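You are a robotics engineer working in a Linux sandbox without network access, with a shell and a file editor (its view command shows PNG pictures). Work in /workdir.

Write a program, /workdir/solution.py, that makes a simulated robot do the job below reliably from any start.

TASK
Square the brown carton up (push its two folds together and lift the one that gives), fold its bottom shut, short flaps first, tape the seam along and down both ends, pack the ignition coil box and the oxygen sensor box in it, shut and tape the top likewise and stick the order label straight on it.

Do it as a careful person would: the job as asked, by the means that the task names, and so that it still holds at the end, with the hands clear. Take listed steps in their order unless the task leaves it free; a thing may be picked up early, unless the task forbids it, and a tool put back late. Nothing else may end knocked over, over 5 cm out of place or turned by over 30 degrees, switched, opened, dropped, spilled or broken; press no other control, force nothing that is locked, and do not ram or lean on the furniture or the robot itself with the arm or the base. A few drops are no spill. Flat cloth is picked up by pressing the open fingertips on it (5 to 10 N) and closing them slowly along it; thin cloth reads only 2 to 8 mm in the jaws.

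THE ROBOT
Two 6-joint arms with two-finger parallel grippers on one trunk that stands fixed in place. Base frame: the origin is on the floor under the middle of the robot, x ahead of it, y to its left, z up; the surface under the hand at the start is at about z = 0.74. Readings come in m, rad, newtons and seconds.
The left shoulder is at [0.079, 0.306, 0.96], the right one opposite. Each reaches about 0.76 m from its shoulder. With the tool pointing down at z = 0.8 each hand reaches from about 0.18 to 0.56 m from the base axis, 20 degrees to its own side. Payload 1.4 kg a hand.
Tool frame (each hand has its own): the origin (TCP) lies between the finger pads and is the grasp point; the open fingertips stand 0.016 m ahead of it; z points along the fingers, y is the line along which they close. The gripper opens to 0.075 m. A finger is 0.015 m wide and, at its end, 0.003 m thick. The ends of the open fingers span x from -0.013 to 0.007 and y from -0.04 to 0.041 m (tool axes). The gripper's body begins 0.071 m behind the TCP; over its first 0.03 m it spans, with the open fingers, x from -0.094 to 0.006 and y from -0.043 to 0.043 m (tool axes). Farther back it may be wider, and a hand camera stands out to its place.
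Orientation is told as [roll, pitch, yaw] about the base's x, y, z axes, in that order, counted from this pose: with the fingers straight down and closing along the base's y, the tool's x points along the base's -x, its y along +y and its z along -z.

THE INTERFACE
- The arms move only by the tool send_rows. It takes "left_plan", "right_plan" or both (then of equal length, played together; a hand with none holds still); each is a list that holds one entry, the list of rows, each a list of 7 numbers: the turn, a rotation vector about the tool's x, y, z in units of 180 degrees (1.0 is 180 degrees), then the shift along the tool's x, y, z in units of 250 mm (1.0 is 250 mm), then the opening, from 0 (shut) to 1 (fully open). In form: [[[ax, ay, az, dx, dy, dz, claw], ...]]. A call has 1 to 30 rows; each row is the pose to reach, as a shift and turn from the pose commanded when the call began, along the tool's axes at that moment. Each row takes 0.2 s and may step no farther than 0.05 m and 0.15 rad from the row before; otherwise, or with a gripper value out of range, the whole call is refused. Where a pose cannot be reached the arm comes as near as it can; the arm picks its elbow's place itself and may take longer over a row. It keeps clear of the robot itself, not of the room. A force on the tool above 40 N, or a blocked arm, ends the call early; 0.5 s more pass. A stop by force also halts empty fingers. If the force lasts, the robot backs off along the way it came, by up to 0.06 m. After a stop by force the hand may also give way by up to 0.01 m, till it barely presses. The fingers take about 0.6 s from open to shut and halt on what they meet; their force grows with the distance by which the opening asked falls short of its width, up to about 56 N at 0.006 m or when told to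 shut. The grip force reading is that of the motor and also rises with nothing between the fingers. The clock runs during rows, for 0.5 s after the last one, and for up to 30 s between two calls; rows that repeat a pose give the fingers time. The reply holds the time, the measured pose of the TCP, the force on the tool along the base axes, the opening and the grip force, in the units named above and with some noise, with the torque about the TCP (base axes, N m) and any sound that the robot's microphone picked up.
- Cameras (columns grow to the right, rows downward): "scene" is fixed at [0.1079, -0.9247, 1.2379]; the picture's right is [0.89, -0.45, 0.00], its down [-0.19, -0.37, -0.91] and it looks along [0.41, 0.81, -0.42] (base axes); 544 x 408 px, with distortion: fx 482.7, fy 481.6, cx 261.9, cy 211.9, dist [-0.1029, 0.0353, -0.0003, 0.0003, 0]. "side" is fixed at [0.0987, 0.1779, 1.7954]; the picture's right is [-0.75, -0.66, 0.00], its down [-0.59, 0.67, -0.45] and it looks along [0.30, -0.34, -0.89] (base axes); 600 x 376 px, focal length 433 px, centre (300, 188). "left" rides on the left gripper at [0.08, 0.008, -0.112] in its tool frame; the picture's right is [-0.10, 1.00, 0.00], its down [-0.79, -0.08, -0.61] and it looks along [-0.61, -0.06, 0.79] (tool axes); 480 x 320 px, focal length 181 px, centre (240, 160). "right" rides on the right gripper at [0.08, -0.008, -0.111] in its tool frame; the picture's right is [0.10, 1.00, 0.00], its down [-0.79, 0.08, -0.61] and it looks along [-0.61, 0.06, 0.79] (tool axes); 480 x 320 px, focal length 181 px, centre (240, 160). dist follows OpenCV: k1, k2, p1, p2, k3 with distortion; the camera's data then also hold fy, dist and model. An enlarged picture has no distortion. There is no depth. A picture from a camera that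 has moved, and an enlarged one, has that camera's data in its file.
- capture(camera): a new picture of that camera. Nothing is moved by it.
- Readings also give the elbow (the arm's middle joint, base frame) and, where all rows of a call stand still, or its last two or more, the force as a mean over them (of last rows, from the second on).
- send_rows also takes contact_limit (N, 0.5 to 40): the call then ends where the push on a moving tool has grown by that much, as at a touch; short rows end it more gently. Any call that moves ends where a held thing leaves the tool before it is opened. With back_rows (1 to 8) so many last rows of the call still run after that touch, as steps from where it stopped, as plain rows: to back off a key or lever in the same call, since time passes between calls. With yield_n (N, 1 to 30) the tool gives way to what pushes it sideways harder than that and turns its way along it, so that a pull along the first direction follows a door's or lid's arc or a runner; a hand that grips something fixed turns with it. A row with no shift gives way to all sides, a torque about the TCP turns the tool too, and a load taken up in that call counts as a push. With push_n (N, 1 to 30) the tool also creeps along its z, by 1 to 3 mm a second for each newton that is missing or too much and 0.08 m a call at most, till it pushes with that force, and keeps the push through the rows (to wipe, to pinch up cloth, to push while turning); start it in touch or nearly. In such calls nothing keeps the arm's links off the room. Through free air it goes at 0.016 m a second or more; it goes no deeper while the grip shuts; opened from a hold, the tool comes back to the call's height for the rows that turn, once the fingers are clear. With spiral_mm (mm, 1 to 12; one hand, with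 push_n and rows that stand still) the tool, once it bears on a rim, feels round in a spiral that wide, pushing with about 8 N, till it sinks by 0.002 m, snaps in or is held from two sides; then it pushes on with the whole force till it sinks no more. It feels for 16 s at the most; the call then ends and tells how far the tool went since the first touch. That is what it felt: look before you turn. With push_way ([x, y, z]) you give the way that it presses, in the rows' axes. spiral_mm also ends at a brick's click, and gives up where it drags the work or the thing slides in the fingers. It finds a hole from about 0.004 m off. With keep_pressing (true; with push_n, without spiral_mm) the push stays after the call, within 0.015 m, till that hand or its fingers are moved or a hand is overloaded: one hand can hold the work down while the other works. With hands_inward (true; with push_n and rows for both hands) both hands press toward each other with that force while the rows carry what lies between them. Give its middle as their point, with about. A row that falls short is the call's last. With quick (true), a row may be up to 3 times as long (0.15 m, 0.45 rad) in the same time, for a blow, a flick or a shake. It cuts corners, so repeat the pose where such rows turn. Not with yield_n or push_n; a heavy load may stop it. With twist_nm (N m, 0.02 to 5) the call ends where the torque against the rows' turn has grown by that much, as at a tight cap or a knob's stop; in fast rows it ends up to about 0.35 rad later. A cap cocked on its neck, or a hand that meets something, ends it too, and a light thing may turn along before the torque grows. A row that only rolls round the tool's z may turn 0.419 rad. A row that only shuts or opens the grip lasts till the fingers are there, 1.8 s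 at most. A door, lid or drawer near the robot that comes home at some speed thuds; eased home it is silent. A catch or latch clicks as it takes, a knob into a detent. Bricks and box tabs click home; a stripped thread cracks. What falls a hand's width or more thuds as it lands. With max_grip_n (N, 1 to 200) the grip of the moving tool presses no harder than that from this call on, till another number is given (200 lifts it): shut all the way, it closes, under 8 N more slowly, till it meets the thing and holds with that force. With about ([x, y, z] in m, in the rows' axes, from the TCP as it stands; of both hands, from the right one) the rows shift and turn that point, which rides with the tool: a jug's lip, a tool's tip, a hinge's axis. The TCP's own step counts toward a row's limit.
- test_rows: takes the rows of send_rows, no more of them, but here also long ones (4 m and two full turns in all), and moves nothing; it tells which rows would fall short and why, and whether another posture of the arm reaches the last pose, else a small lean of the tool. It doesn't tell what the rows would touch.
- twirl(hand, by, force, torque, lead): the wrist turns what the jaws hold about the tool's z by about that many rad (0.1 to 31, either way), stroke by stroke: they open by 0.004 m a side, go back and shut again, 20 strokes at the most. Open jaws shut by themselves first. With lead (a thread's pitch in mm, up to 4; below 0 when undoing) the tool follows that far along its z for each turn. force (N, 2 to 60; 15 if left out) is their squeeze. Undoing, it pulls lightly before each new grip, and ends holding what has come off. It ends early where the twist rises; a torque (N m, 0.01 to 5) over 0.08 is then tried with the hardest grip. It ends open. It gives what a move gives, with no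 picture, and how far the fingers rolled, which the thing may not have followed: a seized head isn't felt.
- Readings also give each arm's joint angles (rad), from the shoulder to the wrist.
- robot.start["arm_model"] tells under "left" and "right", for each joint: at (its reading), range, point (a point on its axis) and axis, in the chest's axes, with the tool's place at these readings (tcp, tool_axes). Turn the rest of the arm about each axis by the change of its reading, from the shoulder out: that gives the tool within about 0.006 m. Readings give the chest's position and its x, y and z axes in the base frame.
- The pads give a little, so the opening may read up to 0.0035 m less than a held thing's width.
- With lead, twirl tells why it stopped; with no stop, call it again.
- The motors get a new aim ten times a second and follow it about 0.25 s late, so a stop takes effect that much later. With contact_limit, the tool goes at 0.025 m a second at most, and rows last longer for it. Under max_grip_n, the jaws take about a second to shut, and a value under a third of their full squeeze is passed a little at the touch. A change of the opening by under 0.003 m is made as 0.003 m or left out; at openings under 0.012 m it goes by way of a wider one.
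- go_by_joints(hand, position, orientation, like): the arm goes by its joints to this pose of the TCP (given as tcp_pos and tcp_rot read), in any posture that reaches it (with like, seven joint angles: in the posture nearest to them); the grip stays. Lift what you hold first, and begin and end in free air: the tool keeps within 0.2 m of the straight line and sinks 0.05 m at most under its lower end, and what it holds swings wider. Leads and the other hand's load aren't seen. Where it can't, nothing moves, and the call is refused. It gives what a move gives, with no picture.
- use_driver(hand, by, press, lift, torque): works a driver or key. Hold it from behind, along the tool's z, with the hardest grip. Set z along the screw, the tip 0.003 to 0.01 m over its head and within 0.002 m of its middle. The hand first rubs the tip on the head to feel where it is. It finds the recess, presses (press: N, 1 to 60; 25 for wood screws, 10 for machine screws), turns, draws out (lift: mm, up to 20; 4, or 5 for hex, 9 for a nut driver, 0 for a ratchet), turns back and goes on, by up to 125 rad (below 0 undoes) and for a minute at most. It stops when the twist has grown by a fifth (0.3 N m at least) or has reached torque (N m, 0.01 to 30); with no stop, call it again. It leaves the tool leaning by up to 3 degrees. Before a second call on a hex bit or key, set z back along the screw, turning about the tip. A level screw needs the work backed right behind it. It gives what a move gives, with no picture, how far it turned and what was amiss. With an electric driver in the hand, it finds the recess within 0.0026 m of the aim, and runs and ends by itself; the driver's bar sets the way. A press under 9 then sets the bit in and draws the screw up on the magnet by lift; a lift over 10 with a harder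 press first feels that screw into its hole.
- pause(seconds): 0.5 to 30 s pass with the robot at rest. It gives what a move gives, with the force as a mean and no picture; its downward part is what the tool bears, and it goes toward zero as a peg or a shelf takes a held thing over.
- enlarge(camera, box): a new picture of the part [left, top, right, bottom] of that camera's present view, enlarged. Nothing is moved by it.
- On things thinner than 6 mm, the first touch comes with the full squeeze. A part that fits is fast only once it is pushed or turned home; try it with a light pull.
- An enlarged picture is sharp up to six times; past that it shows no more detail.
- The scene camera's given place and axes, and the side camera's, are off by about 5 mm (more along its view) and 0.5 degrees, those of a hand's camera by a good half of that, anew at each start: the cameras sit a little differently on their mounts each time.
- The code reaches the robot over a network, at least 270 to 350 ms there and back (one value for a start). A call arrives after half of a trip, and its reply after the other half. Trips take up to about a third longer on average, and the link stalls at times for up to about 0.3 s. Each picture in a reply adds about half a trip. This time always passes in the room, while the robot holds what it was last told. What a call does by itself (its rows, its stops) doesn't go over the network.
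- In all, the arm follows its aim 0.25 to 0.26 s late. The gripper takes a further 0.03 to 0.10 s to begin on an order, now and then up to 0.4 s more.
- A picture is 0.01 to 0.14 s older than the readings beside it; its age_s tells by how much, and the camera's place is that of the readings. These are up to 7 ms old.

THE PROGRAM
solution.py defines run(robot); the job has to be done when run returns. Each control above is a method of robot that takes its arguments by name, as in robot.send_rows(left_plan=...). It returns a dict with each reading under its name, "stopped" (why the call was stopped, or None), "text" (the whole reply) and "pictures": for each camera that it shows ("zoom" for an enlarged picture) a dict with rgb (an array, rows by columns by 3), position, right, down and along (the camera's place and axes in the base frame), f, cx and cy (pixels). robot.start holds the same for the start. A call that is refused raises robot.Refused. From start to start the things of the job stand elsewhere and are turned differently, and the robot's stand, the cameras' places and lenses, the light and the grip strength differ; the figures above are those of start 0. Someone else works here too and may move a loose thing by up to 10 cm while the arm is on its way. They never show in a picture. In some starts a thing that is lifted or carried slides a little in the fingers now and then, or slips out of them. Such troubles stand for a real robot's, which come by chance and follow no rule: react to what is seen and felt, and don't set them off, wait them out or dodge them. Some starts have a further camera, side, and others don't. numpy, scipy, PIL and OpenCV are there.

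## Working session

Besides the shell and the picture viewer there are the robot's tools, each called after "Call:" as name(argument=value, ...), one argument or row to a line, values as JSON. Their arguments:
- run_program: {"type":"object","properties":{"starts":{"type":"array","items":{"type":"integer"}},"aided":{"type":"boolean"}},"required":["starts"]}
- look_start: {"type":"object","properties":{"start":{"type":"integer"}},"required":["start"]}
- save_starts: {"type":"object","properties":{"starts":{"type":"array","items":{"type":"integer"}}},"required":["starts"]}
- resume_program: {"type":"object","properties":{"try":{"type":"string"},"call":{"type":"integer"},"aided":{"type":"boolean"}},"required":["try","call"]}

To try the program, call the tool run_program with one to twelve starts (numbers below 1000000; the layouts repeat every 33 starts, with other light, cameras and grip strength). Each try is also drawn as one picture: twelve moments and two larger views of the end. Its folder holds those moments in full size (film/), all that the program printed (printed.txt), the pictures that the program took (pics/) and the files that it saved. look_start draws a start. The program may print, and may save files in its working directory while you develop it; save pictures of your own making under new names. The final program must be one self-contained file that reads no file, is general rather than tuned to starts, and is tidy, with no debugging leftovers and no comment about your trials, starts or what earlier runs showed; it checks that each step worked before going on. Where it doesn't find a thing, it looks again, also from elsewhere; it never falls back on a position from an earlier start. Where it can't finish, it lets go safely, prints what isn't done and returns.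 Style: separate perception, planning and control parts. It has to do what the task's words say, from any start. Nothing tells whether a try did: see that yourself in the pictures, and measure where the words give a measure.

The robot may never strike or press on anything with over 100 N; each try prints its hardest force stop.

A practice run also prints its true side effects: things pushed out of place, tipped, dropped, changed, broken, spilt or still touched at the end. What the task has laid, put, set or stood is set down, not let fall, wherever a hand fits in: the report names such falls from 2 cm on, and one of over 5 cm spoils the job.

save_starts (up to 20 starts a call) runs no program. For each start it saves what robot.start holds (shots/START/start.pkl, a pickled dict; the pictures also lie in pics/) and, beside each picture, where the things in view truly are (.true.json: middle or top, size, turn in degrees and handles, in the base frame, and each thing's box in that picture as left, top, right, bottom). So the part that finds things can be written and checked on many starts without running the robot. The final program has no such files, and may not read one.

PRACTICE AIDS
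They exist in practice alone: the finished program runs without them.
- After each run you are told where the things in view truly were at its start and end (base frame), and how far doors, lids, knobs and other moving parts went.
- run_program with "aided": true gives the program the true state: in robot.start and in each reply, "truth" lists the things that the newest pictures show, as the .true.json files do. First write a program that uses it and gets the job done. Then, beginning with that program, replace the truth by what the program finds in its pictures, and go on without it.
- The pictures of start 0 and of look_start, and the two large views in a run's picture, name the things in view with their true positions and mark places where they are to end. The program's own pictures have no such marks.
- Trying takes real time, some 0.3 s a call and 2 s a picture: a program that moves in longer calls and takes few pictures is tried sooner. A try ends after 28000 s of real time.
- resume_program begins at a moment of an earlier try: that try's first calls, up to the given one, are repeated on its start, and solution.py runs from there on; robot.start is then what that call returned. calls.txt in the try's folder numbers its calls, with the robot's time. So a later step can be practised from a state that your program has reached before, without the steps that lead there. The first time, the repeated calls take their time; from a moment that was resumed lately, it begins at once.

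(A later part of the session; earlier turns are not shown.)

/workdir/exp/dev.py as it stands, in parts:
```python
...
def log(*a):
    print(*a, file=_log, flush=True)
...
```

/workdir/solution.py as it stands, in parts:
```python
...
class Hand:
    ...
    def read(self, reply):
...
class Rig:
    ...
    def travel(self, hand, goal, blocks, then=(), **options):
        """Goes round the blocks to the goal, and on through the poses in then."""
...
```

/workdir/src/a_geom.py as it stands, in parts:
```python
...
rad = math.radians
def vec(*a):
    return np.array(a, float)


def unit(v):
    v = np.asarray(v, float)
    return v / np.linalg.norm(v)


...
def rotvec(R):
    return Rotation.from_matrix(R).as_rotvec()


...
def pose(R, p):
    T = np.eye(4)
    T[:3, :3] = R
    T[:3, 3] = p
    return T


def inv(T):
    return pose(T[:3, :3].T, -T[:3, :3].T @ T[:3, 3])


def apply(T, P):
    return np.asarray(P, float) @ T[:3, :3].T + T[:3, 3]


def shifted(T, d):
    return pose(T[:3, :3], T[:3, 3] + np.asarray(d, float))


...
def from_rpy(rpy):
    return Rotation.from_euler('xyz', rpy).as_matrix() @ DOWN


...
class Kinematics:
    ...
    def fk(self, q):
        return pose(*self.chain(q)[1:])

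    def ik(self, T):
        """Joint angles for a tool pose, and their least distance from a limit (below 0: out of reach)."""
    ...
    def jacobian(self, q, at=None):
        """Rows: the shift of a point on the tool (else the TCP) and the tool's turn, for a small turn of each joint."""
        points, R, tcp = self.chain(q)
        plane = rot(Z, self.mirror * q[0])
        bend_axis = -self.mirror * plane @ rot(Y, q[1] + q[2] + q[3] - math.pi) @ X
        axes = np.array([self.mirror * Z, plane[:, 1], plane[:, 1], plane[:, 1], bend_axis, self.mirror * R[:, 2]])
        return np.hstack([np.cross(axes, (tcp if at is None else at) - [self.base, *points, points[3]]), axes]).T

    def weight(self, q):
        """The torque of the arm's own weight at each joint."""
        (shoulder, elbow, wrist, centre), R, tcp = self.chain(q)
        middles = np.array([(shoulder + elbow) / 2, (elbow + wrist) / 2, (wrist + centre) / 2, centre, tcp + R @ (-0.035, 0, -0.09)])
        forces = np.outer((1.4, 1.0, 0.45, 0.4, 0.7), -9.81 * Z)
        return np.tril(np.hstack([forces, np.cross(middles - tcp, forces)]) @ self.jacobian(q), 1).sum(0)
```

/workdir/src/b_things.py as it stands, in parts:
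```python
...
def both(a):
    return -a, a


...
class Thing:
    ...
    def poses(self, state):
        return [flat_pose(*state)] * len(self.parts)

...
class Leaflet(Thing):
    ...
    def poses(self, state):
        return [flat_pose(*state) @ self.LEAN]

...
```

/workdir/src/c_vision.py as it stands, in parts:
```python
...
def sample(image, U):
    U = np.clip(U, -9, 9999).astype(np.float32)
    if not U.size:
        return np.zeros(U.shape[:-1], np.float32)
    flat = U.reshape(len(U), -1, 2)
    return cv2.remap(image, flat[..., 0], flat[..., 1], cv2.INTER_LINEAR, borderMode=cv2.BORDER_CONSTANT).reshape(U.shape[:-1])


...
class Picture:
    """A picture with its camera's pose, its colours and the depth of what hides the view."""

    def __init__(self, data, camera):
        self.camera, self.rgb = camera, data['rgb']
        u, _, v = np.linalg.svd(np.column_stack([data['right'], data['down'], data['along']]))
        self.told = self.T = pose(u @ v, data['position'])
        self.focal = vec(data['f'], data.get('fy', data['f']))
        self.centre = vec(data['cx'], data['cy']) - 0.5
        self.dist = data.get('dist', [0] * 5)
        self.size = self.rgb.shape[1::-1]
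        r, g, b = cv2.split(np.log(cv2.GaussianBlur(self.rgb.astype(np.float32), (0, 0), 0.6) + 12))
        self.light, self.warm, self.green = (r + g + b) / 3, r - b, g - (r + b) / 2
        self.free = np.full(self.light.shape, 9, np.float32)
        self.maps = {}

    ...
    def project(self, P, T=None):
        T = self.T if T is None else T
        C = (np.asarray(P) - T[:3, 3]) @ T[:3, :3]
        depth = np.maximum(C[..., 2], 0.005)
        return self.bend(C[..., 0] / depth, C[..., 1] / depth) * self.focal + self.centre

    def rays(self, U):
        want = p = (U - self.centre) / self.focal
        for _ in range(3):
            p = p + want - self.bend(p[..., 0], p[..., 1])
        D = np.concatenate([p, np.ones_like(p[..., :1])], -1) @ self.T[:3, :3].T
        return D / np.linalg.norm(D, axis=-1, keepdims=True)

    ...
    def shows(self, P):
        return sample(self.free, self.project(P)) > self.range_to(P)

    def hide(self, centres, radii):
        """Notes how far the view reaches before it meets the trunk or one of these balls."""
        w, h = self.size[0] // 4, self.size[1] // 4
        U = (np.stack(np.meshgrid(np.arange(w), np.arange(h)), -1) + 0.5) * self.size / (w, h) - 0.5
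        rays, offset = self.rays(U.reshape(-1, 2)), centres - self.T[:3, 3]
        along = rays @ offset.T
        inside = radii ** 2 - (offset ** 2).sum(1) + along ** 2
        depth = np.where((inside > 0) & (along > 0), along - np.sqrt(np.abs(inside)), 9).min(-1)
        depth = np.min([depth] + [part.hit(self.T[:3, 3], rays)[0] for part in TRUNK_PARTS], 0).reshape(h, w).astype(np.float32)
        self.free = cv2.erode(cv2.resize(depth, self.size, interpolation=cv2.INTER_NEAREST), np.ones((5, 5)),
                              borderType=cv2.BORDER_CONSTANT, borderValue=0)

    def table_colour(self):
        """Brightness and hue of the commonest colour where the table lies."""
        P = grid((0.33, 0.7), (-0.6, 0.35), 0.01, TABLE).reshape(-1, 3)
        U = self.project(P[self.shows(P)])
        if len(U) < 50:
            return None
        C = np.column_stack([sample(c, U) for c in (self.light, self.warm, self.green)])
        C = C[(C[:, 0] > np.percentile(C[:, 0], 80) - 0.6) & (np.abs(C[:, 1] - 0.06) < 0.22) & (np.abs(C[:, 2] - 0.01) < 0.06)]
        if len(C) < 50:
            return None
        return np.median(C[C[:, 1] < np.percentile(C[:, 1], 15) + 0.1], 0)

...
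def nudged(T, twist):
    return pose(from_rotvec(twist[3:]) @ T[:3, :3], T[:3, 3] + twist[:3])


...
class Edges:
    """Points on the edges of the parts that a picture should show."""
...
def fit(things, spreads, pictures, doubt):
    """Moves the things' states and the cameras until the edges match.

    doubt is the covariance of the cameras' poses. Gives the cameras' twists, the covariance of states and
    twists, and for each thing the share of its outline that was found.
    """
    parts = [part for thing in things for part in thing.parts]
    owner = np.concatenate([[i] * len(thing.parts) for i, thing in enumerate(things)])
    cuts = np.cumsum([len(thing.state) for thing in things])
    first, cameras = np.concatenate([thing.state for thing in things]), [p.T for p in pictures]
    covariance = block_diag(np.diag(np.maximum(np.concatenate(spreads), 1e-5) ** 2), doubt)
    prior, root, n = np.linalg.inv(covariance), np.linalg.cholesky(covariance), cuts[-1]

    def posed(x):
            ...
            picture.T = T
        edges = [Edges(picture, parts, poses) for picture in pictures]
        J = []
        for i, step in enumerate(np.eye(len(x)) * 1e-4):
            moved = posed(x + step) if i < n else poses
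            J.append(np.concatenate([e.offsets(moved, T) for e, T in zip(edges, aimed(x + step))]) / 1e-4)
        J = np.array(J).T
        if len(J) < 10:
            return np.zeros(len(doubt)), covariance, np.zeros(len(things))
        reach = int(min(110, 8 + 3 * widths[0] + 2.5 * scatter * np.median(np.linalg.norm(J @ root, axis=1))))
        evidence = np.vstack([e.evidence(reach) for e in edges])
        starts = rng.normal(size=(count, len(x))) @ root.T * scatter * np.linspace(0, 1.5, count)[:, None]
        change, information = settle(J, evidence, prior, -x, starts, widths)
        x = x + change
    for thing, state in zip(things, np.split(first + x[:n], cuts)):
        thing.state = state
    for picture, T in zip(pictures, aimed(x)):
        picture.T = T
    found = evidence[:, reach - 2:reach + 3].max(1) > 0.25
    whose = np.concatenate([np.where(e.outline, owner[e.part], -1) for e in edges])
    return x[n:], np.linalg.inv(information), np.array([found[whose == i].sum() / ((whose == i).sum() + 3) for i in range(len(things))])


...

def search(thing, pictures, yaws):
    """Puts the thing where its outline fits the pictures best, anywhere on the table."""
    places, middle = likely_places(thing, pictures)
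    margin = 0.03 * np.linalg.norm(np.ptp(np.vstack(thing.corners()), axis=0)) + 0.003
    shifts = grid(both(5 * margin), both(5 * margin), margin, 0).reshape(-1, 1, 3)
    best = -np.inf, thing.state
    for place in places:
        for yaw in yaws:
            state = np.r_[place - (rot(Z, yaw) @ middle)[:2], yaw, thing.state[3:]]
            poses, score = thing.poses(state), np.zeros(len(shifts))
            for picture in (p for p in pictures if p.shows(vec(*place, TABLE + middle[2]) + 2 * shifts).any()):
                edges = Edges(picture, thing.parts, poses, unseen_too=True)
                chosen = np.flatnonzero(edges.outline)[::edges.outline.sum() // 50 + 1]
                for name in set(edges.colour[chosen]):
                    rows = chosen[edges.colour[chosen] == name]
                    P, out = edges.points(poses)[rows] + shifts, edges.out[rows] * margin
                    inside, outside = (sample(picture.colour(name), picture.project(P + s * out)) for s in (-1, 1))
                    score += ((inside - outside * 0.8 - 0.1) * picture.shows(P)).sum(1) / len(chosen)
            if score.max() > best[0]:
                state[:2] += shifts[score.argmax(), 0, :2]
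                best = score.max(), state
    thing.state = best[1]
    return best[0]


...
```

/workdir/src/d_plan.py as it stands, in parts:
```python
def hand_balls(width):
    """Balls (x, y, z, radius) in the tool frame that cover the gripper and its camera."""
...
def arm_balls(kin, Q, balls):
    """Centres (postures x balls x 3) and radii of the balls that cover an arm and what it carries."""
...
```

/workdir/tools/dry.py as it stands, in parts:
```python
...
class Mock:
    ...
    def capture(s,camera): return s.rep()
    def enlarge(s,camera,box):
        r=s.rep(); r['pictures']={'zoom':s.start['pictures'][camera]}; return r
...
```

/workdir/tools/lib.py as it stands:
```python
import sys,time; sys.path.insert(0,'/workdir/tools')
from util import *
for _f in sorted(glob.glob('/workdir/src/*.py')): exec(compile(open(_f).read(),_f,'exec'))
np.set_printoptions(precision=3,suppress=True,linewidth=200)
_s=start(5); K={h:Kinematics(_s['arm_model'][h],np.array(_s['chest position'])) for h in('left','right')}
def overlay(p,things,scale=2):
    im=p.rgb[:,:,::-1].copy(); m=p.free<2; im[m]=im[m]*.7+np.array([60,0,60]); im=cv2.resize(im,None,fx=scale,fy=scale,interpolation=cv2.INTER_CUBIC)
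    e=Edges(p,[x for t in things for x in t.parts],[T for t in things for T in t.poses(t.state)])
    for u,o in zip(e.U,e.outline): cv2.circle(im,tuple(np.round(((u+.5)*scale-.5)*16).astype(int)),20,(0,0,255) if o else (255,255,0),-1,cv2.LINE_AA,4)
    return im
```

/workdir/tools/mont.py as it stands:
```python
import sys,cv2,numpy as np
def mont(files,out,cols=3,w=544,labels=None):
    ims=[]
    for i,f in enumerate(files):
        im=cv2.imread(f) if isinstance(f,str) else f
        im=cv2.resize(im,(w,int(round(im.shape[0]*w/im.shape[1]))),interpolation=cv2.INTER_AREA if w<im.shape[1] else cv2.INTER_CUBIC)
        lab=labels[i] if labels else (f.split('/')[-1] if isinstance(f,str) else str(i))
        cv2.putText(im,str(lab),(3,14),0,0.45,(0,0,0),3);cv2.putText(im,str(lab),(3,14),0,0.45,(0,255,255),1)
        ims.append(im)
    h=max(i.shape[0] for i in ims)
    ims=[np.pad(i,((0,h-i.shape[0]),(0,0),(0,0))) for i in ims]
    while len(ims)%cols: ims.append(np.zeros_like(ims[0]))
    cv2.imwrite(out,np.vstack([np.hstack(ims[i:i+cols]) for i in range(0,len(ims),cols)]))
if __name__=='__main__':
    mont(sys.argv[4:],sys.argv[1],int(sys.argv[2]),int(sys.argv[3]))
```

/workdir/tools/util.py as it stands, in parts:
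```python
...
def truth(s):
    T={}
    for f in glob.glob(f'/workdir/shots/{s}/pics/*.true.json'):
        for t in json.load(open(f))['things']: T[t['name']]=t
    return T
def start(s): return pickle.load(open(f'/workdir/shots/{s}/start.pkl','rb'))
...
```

View /workdir/view/a.png

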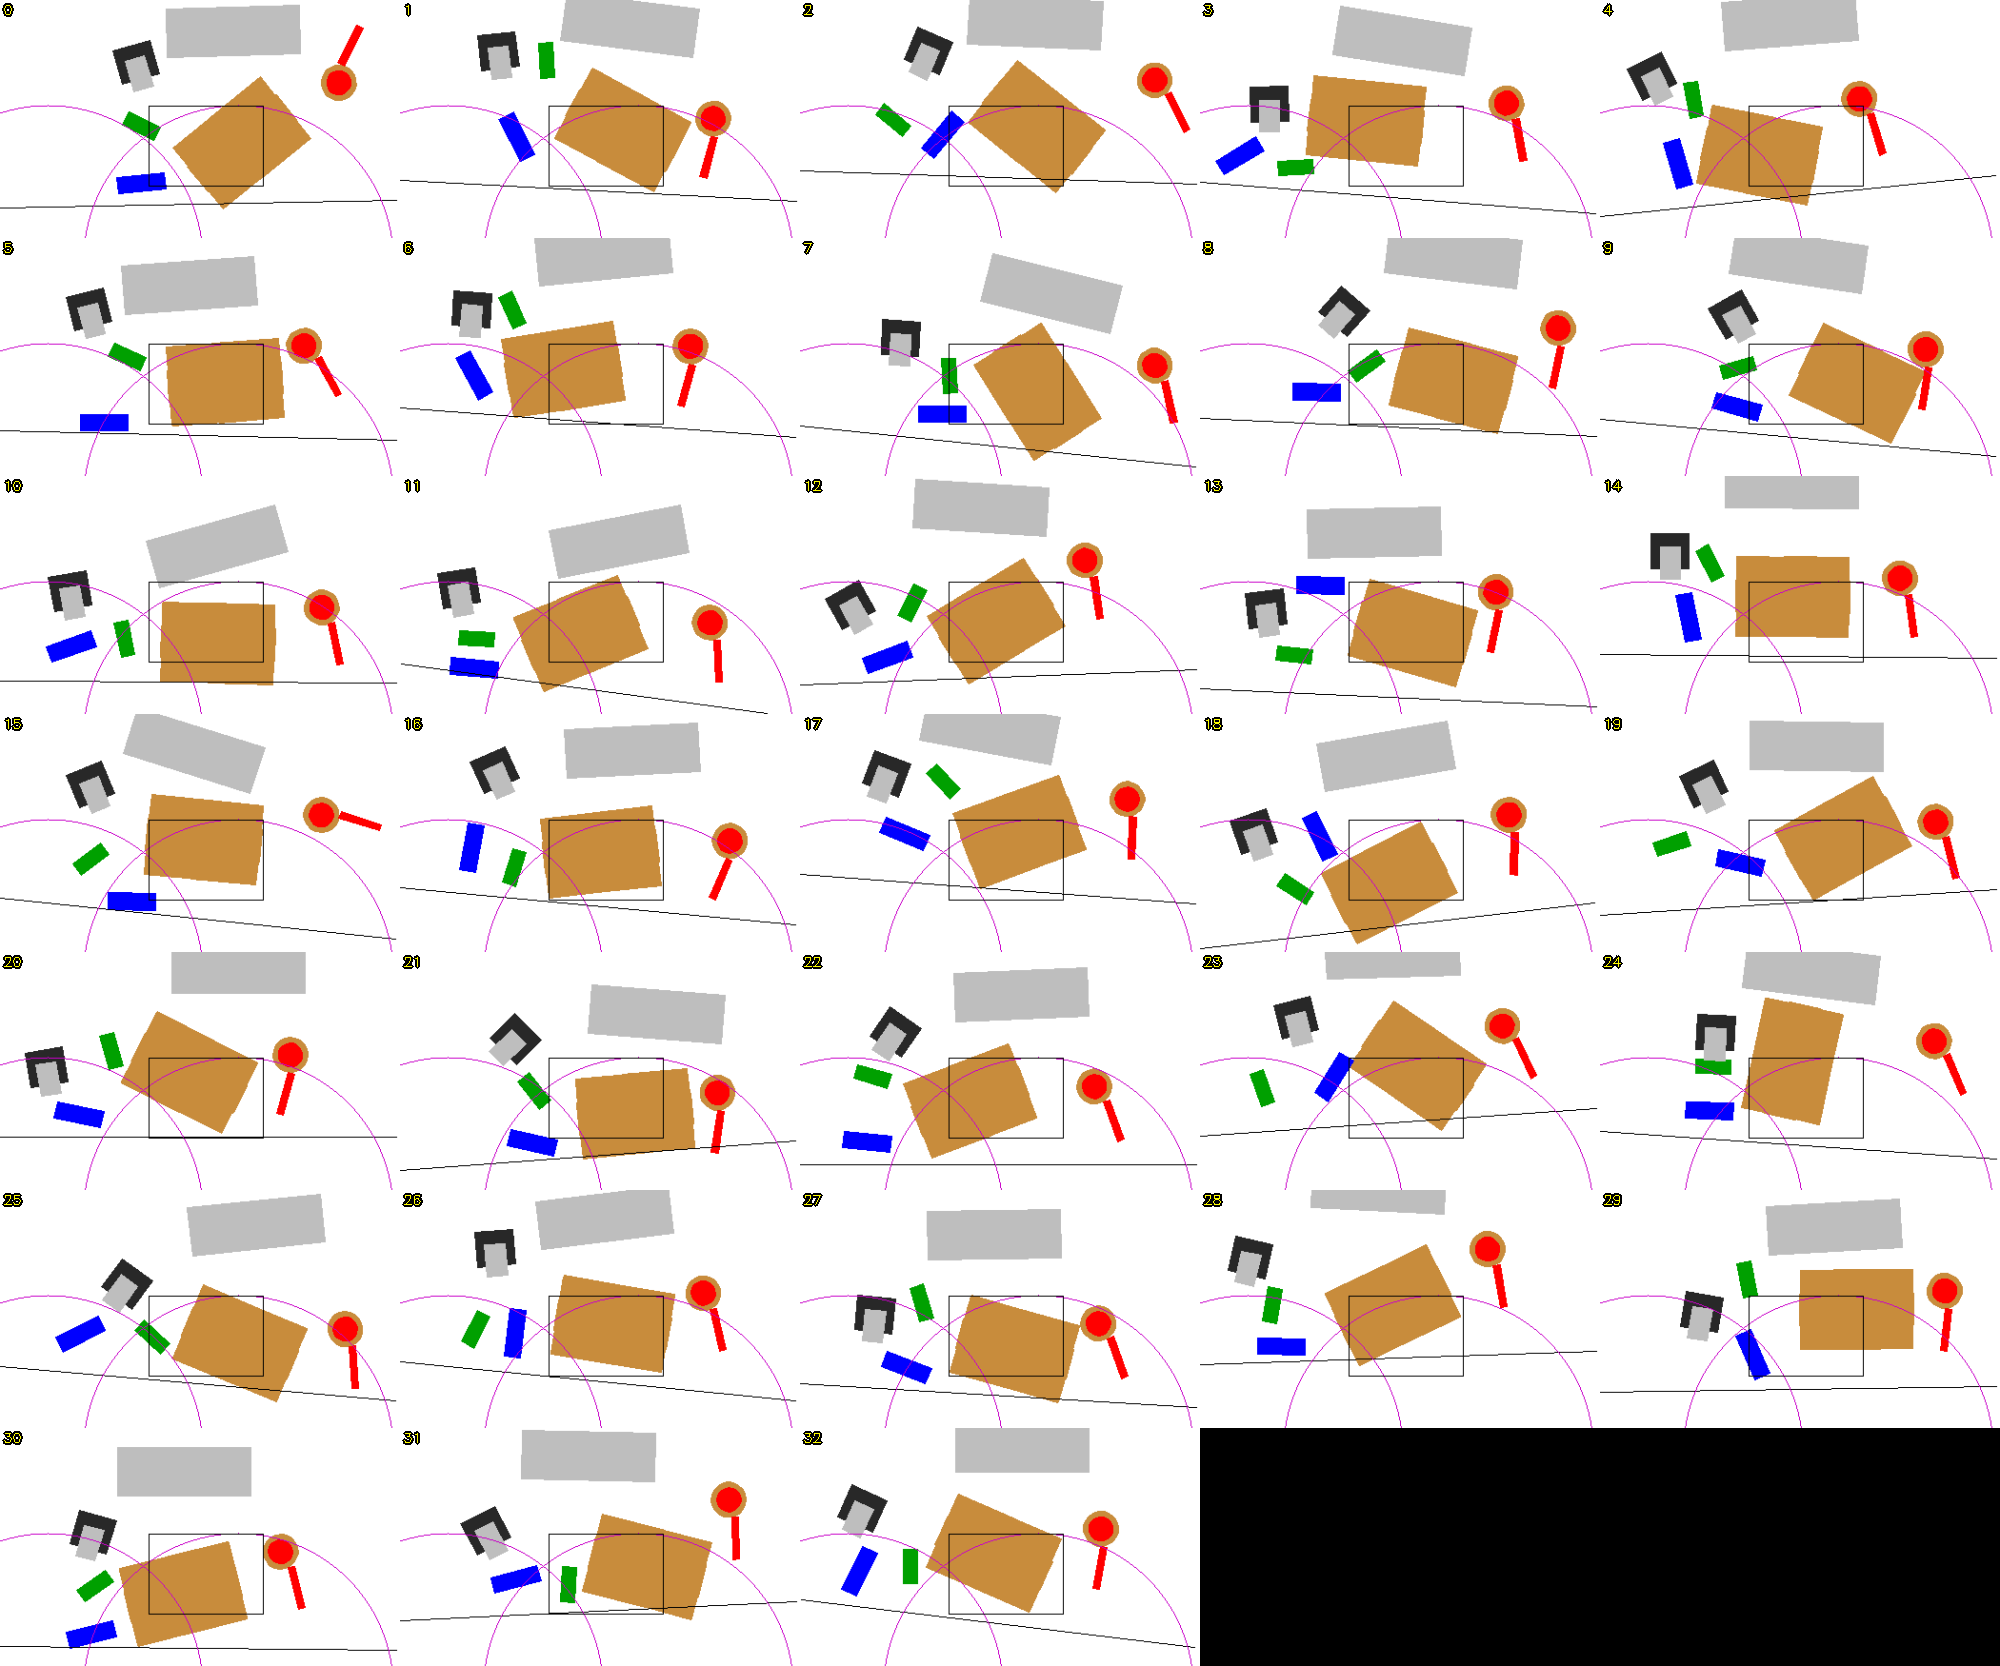

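```bash
cd /workdir && python3 - <<'E'
s=open('src/c_vision.py').read()
s=s.replace('''    twists, and for each thing the share of its outline that was found.
''','''    twists, and for each thing and picture how many points of the outline were found and how many sought.
''')
s=s.replace("return np.zeros(len(doubt)), covariance, np.zeros(len(things))","return np.zeros(len(doubt)), covariance, np.zeros((2, len(things), len(pictures)))")
s=s.replace('''    whose = np.concatenate([np.where(e.outline, owner[e.part], -1) for e in edges])
    return x[n:], np.linalg.inv(information), np.array([found[whose == i].sum() / ((whose == i).sum() + 3) for i in range(len(things))])
''','''    counts = np.zeros((2, len(things), len(pictures)))
    for i, (e, hits) in enumerate(zip(edges, np.split(found, np.cumsum([len(e.U) for e in edges])))):
        counts[..., i] = [np.bincount(owner[e.part], weights, len(things)) for weights in (e.outline & hits, e.outline)]
    return x[n:], np.linalg.inv(information), counts
''')
s=s.rstrip()+'''


class Calibration:
    """A Kalman filter for how far the arms and the cameras truly lie from their readings."""
    OFFSET, DRIFT, FLEX, BASE, MOUNT = slice(0, 6), slice(6, 12), slice(12, 14), slice(14, 17), slice(17, 23)
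    ARM_DOUBT = [rad(1.8)] * 6 + [rad(0.25)] * 6 + [0.0004, 0.002] + [0.005] * 3 + [0.002] * 3 + [rad(0.3)] * 3
    CAMERA_DOUBT = [0.006] * 3 + [rad(0.5)] * 3
    NOISE = [0.0007] * 3 + [rad(0.12)] * 3
    GIVE = vec(0.0012, 0.007)

    def __init__(self):
        self.where = {'left': np.arange(23), 'right': 23 + np.arange(23), 'scene': 46 + np.arange(6), 'side': 52 + np.arange(6)}
        self.first = np.square(self.ARM_DOUBT * 2 + self.CAMERA_DOUBT * 2)
        self.x, self.P = 0 * self.first, np.diag(self.first)

    def of(self, name):
        return self.x[self.where[name]]

    def joint_errors(self, side, torque):
        x = self.of(side)
        return x[self.OFFSET] + x[self.DRIFT] + np.repeat(self.GIVE + x[self.FLEX], 3) * torque

    def base_error(self, side):
        return self.of(side)[self.BASE]

    def forget(self, side, travel):
        """The part of an arm's error that belongs to its posture fades as the joints travel."""
        keep = np.ones(len(self.x))
        keep[self.where[side][self.DRIFT]] = math.exp(-travel / 4)
        self.x, self.P = self.x * keep, self.P * np.outer(keep, keep) + np.diag(self.first * (1 - keep ** 2))

    def aim(self, picture):
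        """Gives the picture its camera's likeliest pose, and tells how that depends on the errors."""
        x, H = self.of(picture.camera), np.zeros((6, len(self.x)))
        if picture.arm is None:
            picture.T, slopes = nudged(picture.told, x), np.eye(6)
        else:
            kin, q, torque = picture.arm
            true = q + self.joint_errors(picture.camera, torque)
            T = shifted(kin.fk(true) @ inv(kin.fk(q)) @ picture.told, x[self.BASE])
            J, axes = kin.jacobian(true, T[:3, 3]), np.kron(np.eye(2), T[:3, :3])
            picture.T = nudged(T, axes @ x[self.MOUNT])
            slopes = np.hstack([J, J, (J * torque).reshape(6, 2, 3).sum(2), np.eye(6, 3), axes])
        H[:, self.where[picture.camera]] = slopes
        return H

    def doubt(self, H):
        return H @ self.P @ H.T + np.diag(np.square(self.NOISE * (len(H) // 6)))

    def learn(self, H, twists, covariance):
        doubt = self.doubt(H)
        gain = self.P @ H.T @ np.linalg.inv(doubt)
        self.x, self.P = self.x + gain @ twists, self.P + gain @ (covariance - doubt) @ gain.T
'''
s=s.replace('''    def __init__(self, data, camera):
        self.camera, self.rgb = camera, data['rgb']''','''    def __init__(self, data, camera, arm=None):
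        self.camera, self.arm, self.rgb = camera, arm, data['rgb']''')
open('src/c_vision.py','w').write(s)
E
cat > /tmp/t.py <<'E'
exec(open('/workdir/tools/lib.py').read())
D=pickle.load(open('/workdir/view/calib.pkl','rb'))
class P: pass
for dr in (.1,.25,.5):
  for fade in (1,4):
    Calibration.ARM_DOUBT[6:12]=[rad(dr)]*6; E=[];N=[]
    for r in D:
        cal=Calibration()
        for h in K:
            q0=None
            for i,d in enumerate(D[r][h]):
                if q0 is not None: cal.forget(h,np.linalg.norm(d['q']-q0)*4/fade)
                q0=d['q']; p=P(); p.camera=h; p.told=d['cam']; p.arm=(K[h],d['q'],K[h].weight(d['q']))
                H=cal.aim(p); M=nudged(d['cam'],d['tw']); z=np.r_[M[:3,3]-p.T[:3,3],rotvec(M[:3,:3]@p.T[:3,:3].T)]
                Dd=cal.doubt(H); S=Dd+d['cov']; tip=apply(inv(d['cam'])@d['T'],(0,0,0))
                if i>3: E.append(apply(M,tip)-apply(p.T,tip)); N.append((z@np.linalg.solve(S,z),np.linalg.slogdet(S)[1]))
                G=Dd@np.linalg.inv(S); cal.learn(H,G@z,Dd-G@Dd)
            if dr==.25 and fade==4: x=cal.of(h); print(r,h,len(D[r][h]),np.degrees(x[:6]).round(1),x[12:20]*1e3,np.sqrt(np.diag(cal.P))[cal.where[h][17:20]]*1e3)
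    print(dr,fade,'tip rms',np.sqrt(np.mean(np.square(E),0))*1e3,'chi',np.mean(N,0)[0].round(1),'nll',np.mean(N,0).sum().round(1))
E
python3 /tmp/t.py; python3 - <<'E'
import sys; sys.path.insert(0,'/workdir/tools')
from util import *
ims=[cv2.resize(start(s)['pictures'][h]['rgb'][90:320,90:390,::-1],None,fx=2,fy=2,interpolation=cv2.INTER_CUBIC) for s in (5,13,14) for h in ('left','right')]
mont(ims,'/workdir/view/a.png',3,600)
E
```

```text
0.1 1 tip rms [1.718 1.739 2.494] chi 5.2 nll -63.6
0.1 4 tip rms [1.748 1.736 2.494] chi 5.8 nll -63.6
0.25 1 tip rms [1.759 1.948 2.526] chi 3.3 nll -61.7
054_start24 left 18 [ 0.2 -0.4  0.5  2.5  1.6  4. ] [-0.177 -1.364 14.147 -0.799  0.531  0.783 -0.916 -2.279] [0.757 0.613 0.743]
054_start24 right 18 [ 0.9 -0.7  0.2  0.9  2.7  2.1] [-0.102 -0.066  8.289  2.041 -1.011 -1.623 -2.81   1.432] [0.877 0.812 0.932]
054_start5 left 17 [-0.3 -0.6  0.7 -0.2  0.6 -2.5] [-0.015  0.06   0.891 -6.213  2.627 -2.646  2.594 -0.57 ] [0.791 0.753 0.887]
054_start5 right 4 [ 0.2 -0.2 -0.3  0.5 -0.3 -3.1] [ 0.014  0.237  6.937  1.198 -0.34  -0.258 -0.267  0.026] [1.543 1.738 1.75 ]
0.25 4 tip rms [1.831 1.89  2.527] chi 4.2 nll -62.4
0.5 1 tip rms [1.809 2.214 2.632] chi 2.1 nll -58.3
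0.5 4 tip rms [1.892 2.109 2.605] chi 2.8 nll -60.1
```

View /workdir/view/a.png

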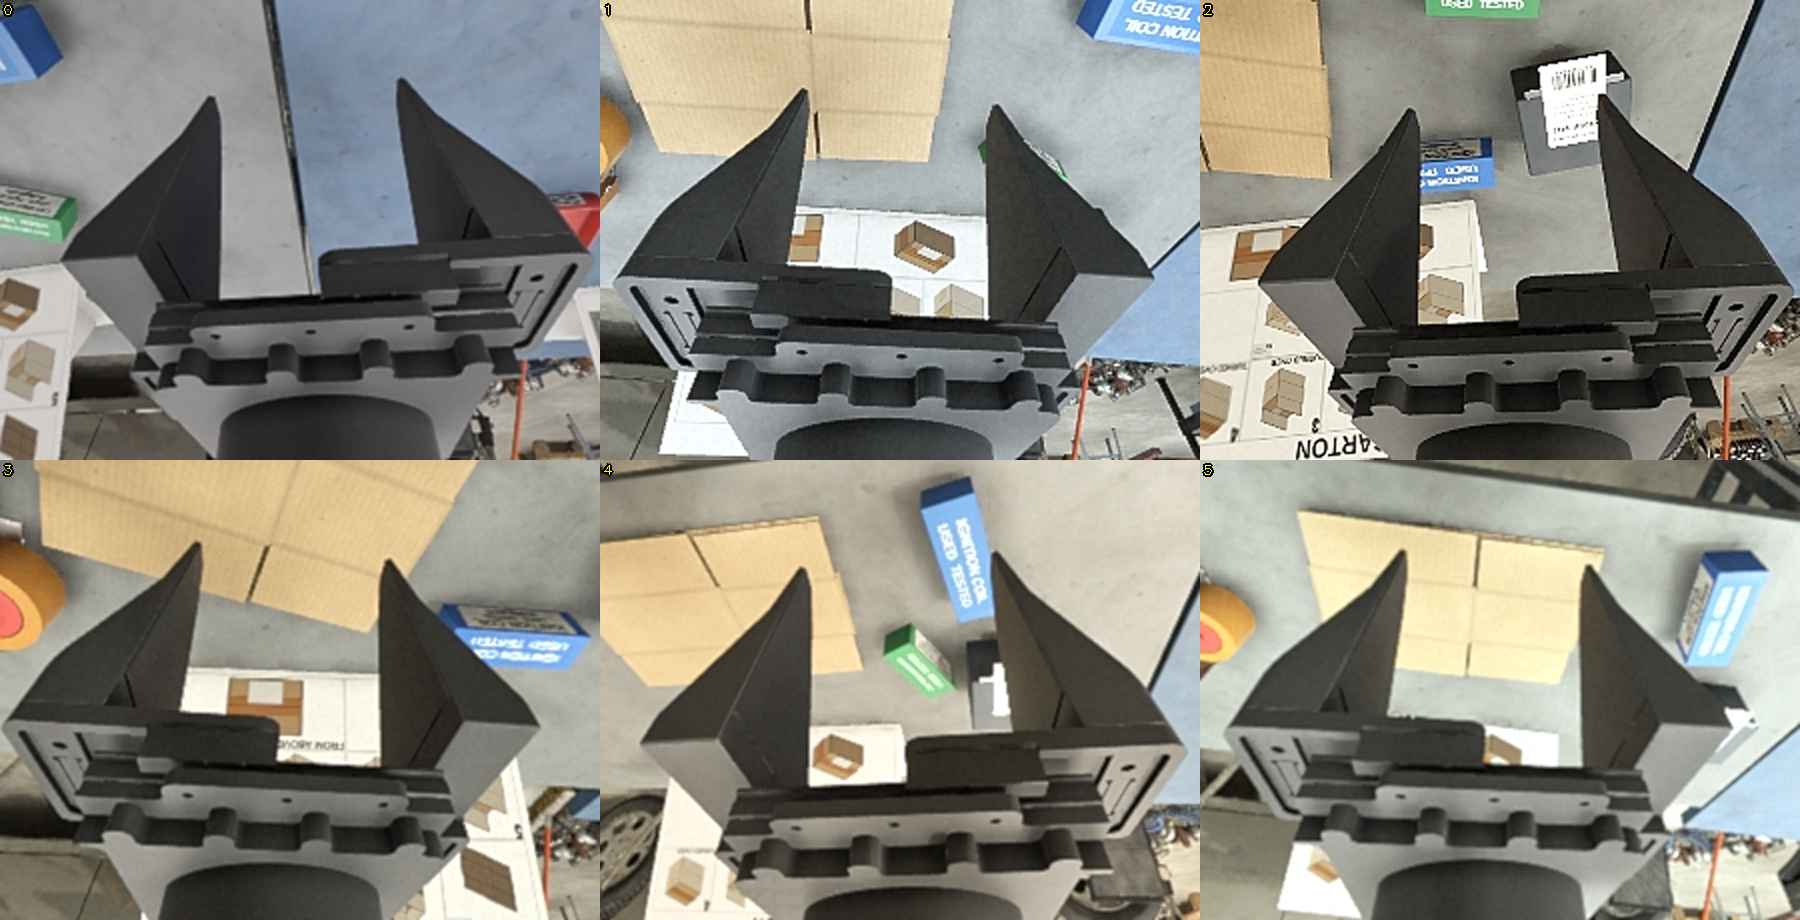

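```bash
cd /workdir && cat > /tmp/t.py <<'E'
exec(open('/workdir/tools/lib.py').read())
# mean silhouettes on the planes x=.007 (flat face) and y=w/2 (inner face)
A=[];B=[]
for s in range(33):
    st=start(s)
    for h in K:
        p=Picture(st['pictures'][h],h); T=pose(from_rpy(st[h+'_tcp_rot']),st[h+'_tcp_pos']); w=.075
        if s<3: print(h,(inv(T)@p.T)[:3,3],rotvec((inv(T)@p.T)[:3,:3]),p.focal,p.dist,p.size)
        y,z=np.meshgrid(np.arange(-.02,.03,.0001),np.arange(.025,-.055,-.0001))
        for sg in(1,-1):
            A.append(sample(p.light,p.project(apply(T,np.stack([0*y+.007,sg*(w/2+y),z],-1)))))
            B.append(sample(p.light,p.project(apply(T,np.stack([-y*1.5-.01,0*y+sg*w/2,z],-1)))))
ims=[]
for M in (A,B):
    m=np.median(M,0); im=cv2.cvtColor(np.clip((m-m.min())/np.ptp(m)*255,0,255).astype(np.uint8),cv2.COLOR_GRAY2BGR)
    im[50::100]=(0,0,255); im[:,::100]=(0,0,255); ims.append(im)
    th=(np.exp(m[10].mean())+np.exp(np.percentile(m,10)))/2
    for zz in (.016,.014,.01,.005,0,-.01,-.02,-.03,-.04,-.05):
        i=np.flatnonzero(np.exp(m[int((.025-zz)/.0001)])<th)*.0001-.02
        if len(i): print(zz,(i[[0,-1]] if M is A else -i[[0,-1]]*1.5-.01)*1e3)
mont(ims,'/workdir/view/a.png',2,350)
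E
python3 /tmp/t.py
```

```text
left [ 0.081  0.007 -0.111] [-0.497 -0.546  1.602] [181.3 181.3] [0, 0, 0, 0, 0] (480, 320)
right [ 0.081 -0.007 -0.112] [-0.535 -0.483  1.416] [181.3 181.3] [0, 0, 0, 0, 0] (480, 320)
left [ 0.081  0.007 -0.111] [-0.498 -0.549  1.601] [181.3 181.3] [0, 0, 0, 0, 0] (480, 320)
right [ 0.081 -0.007 -0.112] [-0.535 -0.484  1.415] [181.3 181.3] [0, 0, 0, 0, 0] (480, 320)
left [ 0.081  0.007 -0.111] [-0.498 -0.546  1.601] [181.3 181.3] [0, 0, 0, 0, 0] (480, 320)
right [ 0.081 -0.007 -0.112] [-0.535 -0.481  1.414] [181.3 181.3] [0, 0, 0, 0, 0] (480, 320)
0.01 [-0.1  1.2]
0.005 [-2.8  3.2]
0 [-4.2  4.2]
-0.01 [-6.5  6.1]
-0.02 [-7.9  9.2]
-0.03 [-9.3 13.3]
-0.04 [-10.8  18.1]
-0.05 [-12.2  22. ]
0.014 [ 1.55 -2.05]
0.01 [ 7.1  -8.95]
0.005 [ 10.1  -14.05]
0 [ 11.9 -17.5]
-0.01 [ 14.15 -23.35]
-0.02 [ 16.25 -29.65]
-0.03 [ 18.8 -37. ]
-0.04 [ 20.   -54.85]
-0.05 [ 20.   -54.85]
```

View /workdir/view/a.png

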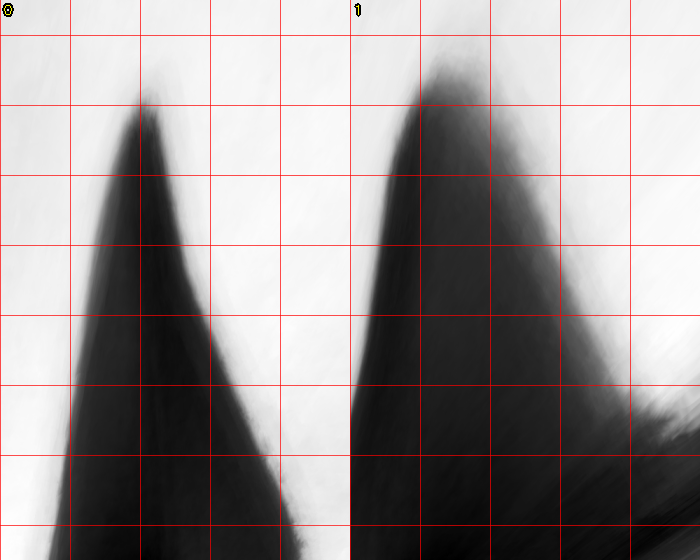

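```bash
cd /workdir && python3 - <<'E'
s=open('src/c_vision.py').read()
s=s.replace("[rad(0.25)] * 6 + [0.0004, 0.002]","[rad(0.15)] * 6 + [0.0003, 0.0015]").replace("math.exp(-travel / 4)","math.exp(-travel / 2)")
s=s.replace('''        self.x, self.P = self.x + gain @ twists, self.P + gain @ (covariance - doubt) @ gain.T
''','''        self.x, self.P = self.x + gain @ twists, self.P + gain @ (covariance - doubt) @ gain.T

    def learn_mount(self, side, point, ray):
        """A point of the gripper, given in its camera's frame, was seen along this ray."""
        H, across = np.zeros((3, len(self.x))), np.eye(3) - np.outer(ray, ray)
        H[:, self.where[side][self.MOUNT]] = across @ np.hstack([np.eye(3), np.cross(np.eye(3), point).T])
        gain = self.P @ H.T @ np.linalg.inv(H @ self.P @ H.T + 0.0004 ** 2 * np.eye(3))
        self.x, self.P = self.x + gain @ (across @ point - H @ self.x), self.P - gain @ H @ self.P


def fingertip(picture, tip, root):
    """The pixel at the end of the dark finger that runs from root to about tip, if it stands out."""
    tip, root = picture.project([tip, root])
    way, length = unit(tip - root), np.linalg.norm(tip - root)
    dark, bright = sample(picture.light, np.array([root, tip + way * length / 2]))
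    regions = cv2.connectedComponents((picture.light < np.logaddexp(dark, bright) - math.log(2)).astype(np.uint8))[1]
    U = np.argwhere(regions == regions[int(root[1]), int(root[0])])[:, ::-1]
    U = U[np.linalg.norm(U - tip, axis=1) < 1.1 * length]
    end = U[U @ way > (U @ way).max() - 1.5].mean(0)
    return end if bright - dark > 0.4 and np.linalg.norm(end - tip) < 0.4 * length else None


class Eyes:
    """Takes pictures, finds the things in them and keeps the calibration up to date."""

    def __init__(self, robot, hands, calibration):
        self.robot, self.hands, self.calibration = robot, {hand.side: hand for hand in hands}, calibration
        self.first = {name: Picture(data, name) for name, data in robot.start['pictures'].items()}
        self.mounts = {side: inv(hand.kin.fk(hand.q)) @ self.first[side].told for side, hand in self.hands.items()}
        self.fixed = [name for name in self.first if name not in self.hands]
        self.greys = {name: [] for name in self.first}

    def place(self, picture):
        """Sets the camera's pose, and marks what the arms hide."""
        hand = self.hands.get(picture.camera)
        picture.arm = hand and (hand.kin, hand.kin.ik(picture.told @ inv(self.mounts[hand.side]))[0], hand.torque)
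        self.calibration.aim(picture)
        balls = []
        for other in self.hands.values():
            P, r = arm_balls(other.kin, other.kin.ik(other.pose)[0][None], hand_balls(other.width))
            balls.append(np.c_[P[0], r][:-3] if other is hand else np.c_[P[0], r + 0.01])
        picture.hide(np.vstack(balls))
        return picture

    def preview(self, camera):
        """A stand-in for the picture that the camera would take now."""
        picture, hand = self.first[camera], self.hands.get(camera)
        if hand:
            picture.told = hand.kin.fk(hand.q) @ self.mounts[camera]
        return self.place(picture)

    def picture(self, camera, around=None):
        """A new picture; with points given, an enlarged one that holds them."""
        if around is None:
            picture = self.place(Picture(self.robot.capture(camera=camera)['pictures'][camera], camera))
            self.greys[camera] += picture.table_colour()
        else:
            preview = self.preview(camera)
            U = preview.project(around)
            low = np.clip(U.min(0), 0, np.subtract(preview.size, 40))
            box = [int(v) for v in (*low, *np.clip(U.max(0), low + 40, preview.size))]
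            picture = self.place(Picture(self.robot.enlarge(camera=camera, box=box)['pictures']['zoom'], camera))
        greys = self.greys[camera] or [(np.median(picture.light), 0.05, 0.01)]
        picture.grey = np.r_[greys[-1][0], np.median(greys, 0)[1:]]
        return picture

    def pictures(self, thing, most=3):
        """New pictures from the cameras that have the best view of the thing."""
        def worth(camera):
            return Edges(self.preview(camera), thing.parts, thing.poses(thing.state)).outline.sum()
        worths = {camera: worth(camera) for camera in self.first}
        cameras = [*self.hands, *sorted(self.fixed, key=worths.get, reverse=True)]
        return [self.picture(camera) for camera in [c for c in cameras if worths[c] >= 0.3 * max(worths.values())][:most]]

    def match(self, things, spreads, pictures):
        """Fits the things to the pictures, without those that disagree; tells whether they were found."""
        states, pictures = [thing.state for thing in things], list(pictures)
        while pictures:
            H = np.vstack([self.calibration.aim(picture) for picture in pictures])
            twists, covariance, (found, sought) = fit(things, spreads, pictures, self.calibration.doubt(H))
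            by_picture = (found.sum(0) + 4) / (sought.sum(0) + 6)
            if by_picture.min() > 0.5 and all(found.sum(1) > 0.5 * sought.sum(1) + 3):
                self.calibration.learn(H, twists, covariance[-len(H):, -len(H):])
                return True
            for thing, state in zip(things, states):
                thing.state = state
            if by_picture.max() < 0.75:
                break
            del pictures[by_picture.argmin()]
        return False

    def find(self, thing, pictures):
        """Searches the whole table for the thing."""
        state = thing.state
        for picture in pictures:
            self.calibration.aim(picture)
        search(thing, pictures)
        if self.match([thing], [thing.spread(0.015, 0.15)], pictures):
            return True
        thing.state = state
        return False

    def measure_mount(self, hand):
        """Learns from the open fingertips how the camera sits on the hand."""
        T = hand.kin.fk(hand.q)
        picture = self.picture(hand.side, apply(hand.pose, [(0.004, y, z) for y in both(0.055) for z in (-0.03, 0.06)]))
        picture.T = picture.told
        for y in both(hand.width / 2 + 0.002):
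            tip, root = apply(T, [(0.004, y, 0.016), (0.004, y, -0.016)])
            pixel = fingertip(picture, tip, root)
            if pixel is not None:
                self.calibration.learn_mount(hand.side, apply(inv(picture.T), tip), picture.rays(pixel) @ picture.T[:3, :3])
''')
s=s.replace('''    def __init__(self, data, camera, arm=None):
        self.camera, self.arm, self.rgb = camera, arm, data['rgb']''','''    def __init__(self, data, camera):
        self.camera, self.rgb, self.arm, self.grey = camera, data['rgb'], None, None''')
s=s.replace("def hide(self, centres, radii):","def hide(self, balls):").replace("centres - self.T[:3, 3]","balls[:, :3] - self.T[:3, 3]").replace("inside = radii ** 2","inside = balls[:, 3] ** 2")
s=s.replace('''where the table lies."""''','''where the table lies, if enough of it shows."""''')
s=s.replace('''        if len(U) < 50:
            return None''','''        if len(U) < 50:
            return []''').replace('''        if len(C) < 50:
            return None
        return np.median(C[C[:, 1] < np.percentile(C[:, 1], 15) + 0.1], 0)''','''        return [np.median(C[C[:, 1] < np.percentile(C[:, 1], 15) + 0.1], 0)] if len(C) >= 200 else []''')
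s=s.replace("def search(thing, pictures, yaws):","def search(thing, pictures):").replace("for yaw in yaws:","for yaw in np.radians(thing.yaws):").replace("    thing.state = best[1]\n    return best[0]\n","    thing.state = best[1]\n")
open('src/c_vision.py','w').write(s)
E
ls runs/053_start13/ | head -30; cat runs/053_start13/v003*.json; echo; cat runs/053_start13/pics/*left*.json | head -c 900; echo; cat runs/053_start13/v001*.json; echo; cat shots/13/pics/*side.json;  python3 - <<'E'
import sys; sys.path.insert(0,'/workdir/tools')
from util import *
T=truth(13)
for k in ('red tape gun','label feeder','order label','ignition coil box','brown carton','brown carton inside','brown carton left wall','brown carton front top flap','leaflet'): print(T.get(k))
print(list(T))
print(start(13)['arm_model']['left']['range'],start(13)['arm_model']['right']['range'])
E
```

```text
calls.txt
down.pkl
film.png
laid.pkl
log.txt
printed.txt
rec.pkl
solution.py
v001_z.json
v001_z.png
v002_z.json
v002_z.png
v003_l.json
v003_l.png
v004_l.json
v004_l.png
v005_z.json
v005_z.png
v006_l.json
v006_l.png
v007_l.json
v007_l.png
v008_z.json
v008_z.png
v009_l.json
v009_l.png
v010_z.json
v010_z.png
v011_l.json
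v011_l.png
{"position": [0.3513, 0.0802, 1.0515], "right": [0.1239, -0.3269, 0.9369], "down": [-0.9897, 0.0264, 0.1401], "along": [-0.0707, -0.9447, -0.3202], "f": 483.3, "cx": 240.0, "cy": 320.0, "age_s": 0.087}

{"position": [0.5521, 0.3354, 2.045], "right": [-0.8901, 0.4557, 0.0], "down": [0.4311, 0.8421, -0.324], "along": [-0.1476, -0.2884, -0.9461], "f": 2080.0, "cx": 362.4, "cy": 326.9, "age_s": 0.079}
{"position": [0.5521, 0.3354, 2.045], "right": [-0.8901, 0.4557, 0.0], "down": [0.4311, 0.8421, -0.324], "along": [-0.1476, -0.2884, -0.9461], "f": 516.5, "cx": 300.0, "cy": 188.0, "age_s": 0.109}{'name': 'red tape gun', 'centre': [0.473, -0.476, 0.769], 'size': [0.307, 0.125, 0.058], 'yaw': -15.0, 'tilt': 0, 'foot_top_z': [0.74, 0.798], 'handles': [[0.378, -0.469, 0.769]], 'box': [0, 169, 26, 205]}
{'name': 'label feeder', 'centre': [0.458, 0.241, 0.777], 'size': [0.12, 0.118, 0.075], 'yaw': -83.0, 'tilt': 0, 'foot_top_z': [0.74, 0.815], 'box': [245, 115, 306, 178]}
{'name': 'order label', 'centre': [0.425, 0.237, 0.815], 'size': [0.064, 0.1, 0.0], 'yaw': -83.0, 'tilt': 0, 'foot_top_z': [0.814, 0.816], 'box': [260, 117, 293, 164]}
{'name': 'ignition coil box', 'centre': [0.535, 0.071, 0.762], 'size': [0.15, 0.052, 0.045], 'yaw': -91.0, 'tilt': 0, 'foot_top_z': [0.74, 0.785], 'box': [179, 158, 238, 187]}
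{'name': 'brown carton', 'centre': [0.407, -0.147, 0.742], 'size': [0.21, 0.101, 0.004], 'yaw': -106.0, 'tilt': 0, 'foot_top_z': [0.74, 0.743], 'box': [73, 110, 156, 159]}
{'name': 'brown carton inside', 'top': [0.364, -0.134, 0.818], 'size': [0.198, 0.138], 'yaw': -106.0}
{'name': 'brown carton left wall', 'centre': [0.416, -0.118, 0.748], 'moves': 'turns', 'axis': [-0.96, 0.28, 0.0], 'pivot': [0.395, -0.19, 0.749], 'now': 2.0, 'shut_open': [90.0, 0.0], 'box': [75, 114, 155, 158]}
{'name': 'brown carton front top flap', 'centre': [0.492, -0.172, 0.742], 'handles': [[0.521, -0.18, 0.742]], 'moves': 'turns', 'axis': [-0.28, -0.96, 0.0], 'pivot': [0.456, -0.161, 0.742], 'now': 0.0, 'shut_open': [90.0, 0.0], 'box': [88, 152, 156, 180]}
{'name': 'leaflet', 'centre': [0.723, -0.099, 0.873], 'size': [0.42, 0.193, 0.265], 'yaw': -89.0, 'tilt': 0, 'foot_top_z': [0.74, 1.005], 'box': [64, 189, 233, 320]}
['brown carton', 'ignition coil box', 'brown carton inside', 'oxygen sensor box', 'order label', 'brown carton front bottom flap', 'brown carton left bottom flap', 'brown carton left wall', 'brown carton back wall', 'brown carton back bottom flap', 'brown carton front top flap', 'brown carton left top flap', 'brown carton back top flap', 'label feeder', 'red tape gun', 'leaflet']
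[[-2.58309, 3.01942], [-1.53589, 2.05949], [0.0, 0.0], [0.03491, 3.05433], [-1.53589, 1.53589], [0.03491, 3.10669], [-2.05949, 2.05949]] [[-2.58309, 3.01942], [-1.53589, 2.05949], [0.0, 0.0], [0.03491, 3.05433], [-1.53589, 1.53589], [0.03491, 3.10669], [-2.05949, 2.05949]]cat: 'runs/053_start13/pics/*left*.json': No such file or directory
```

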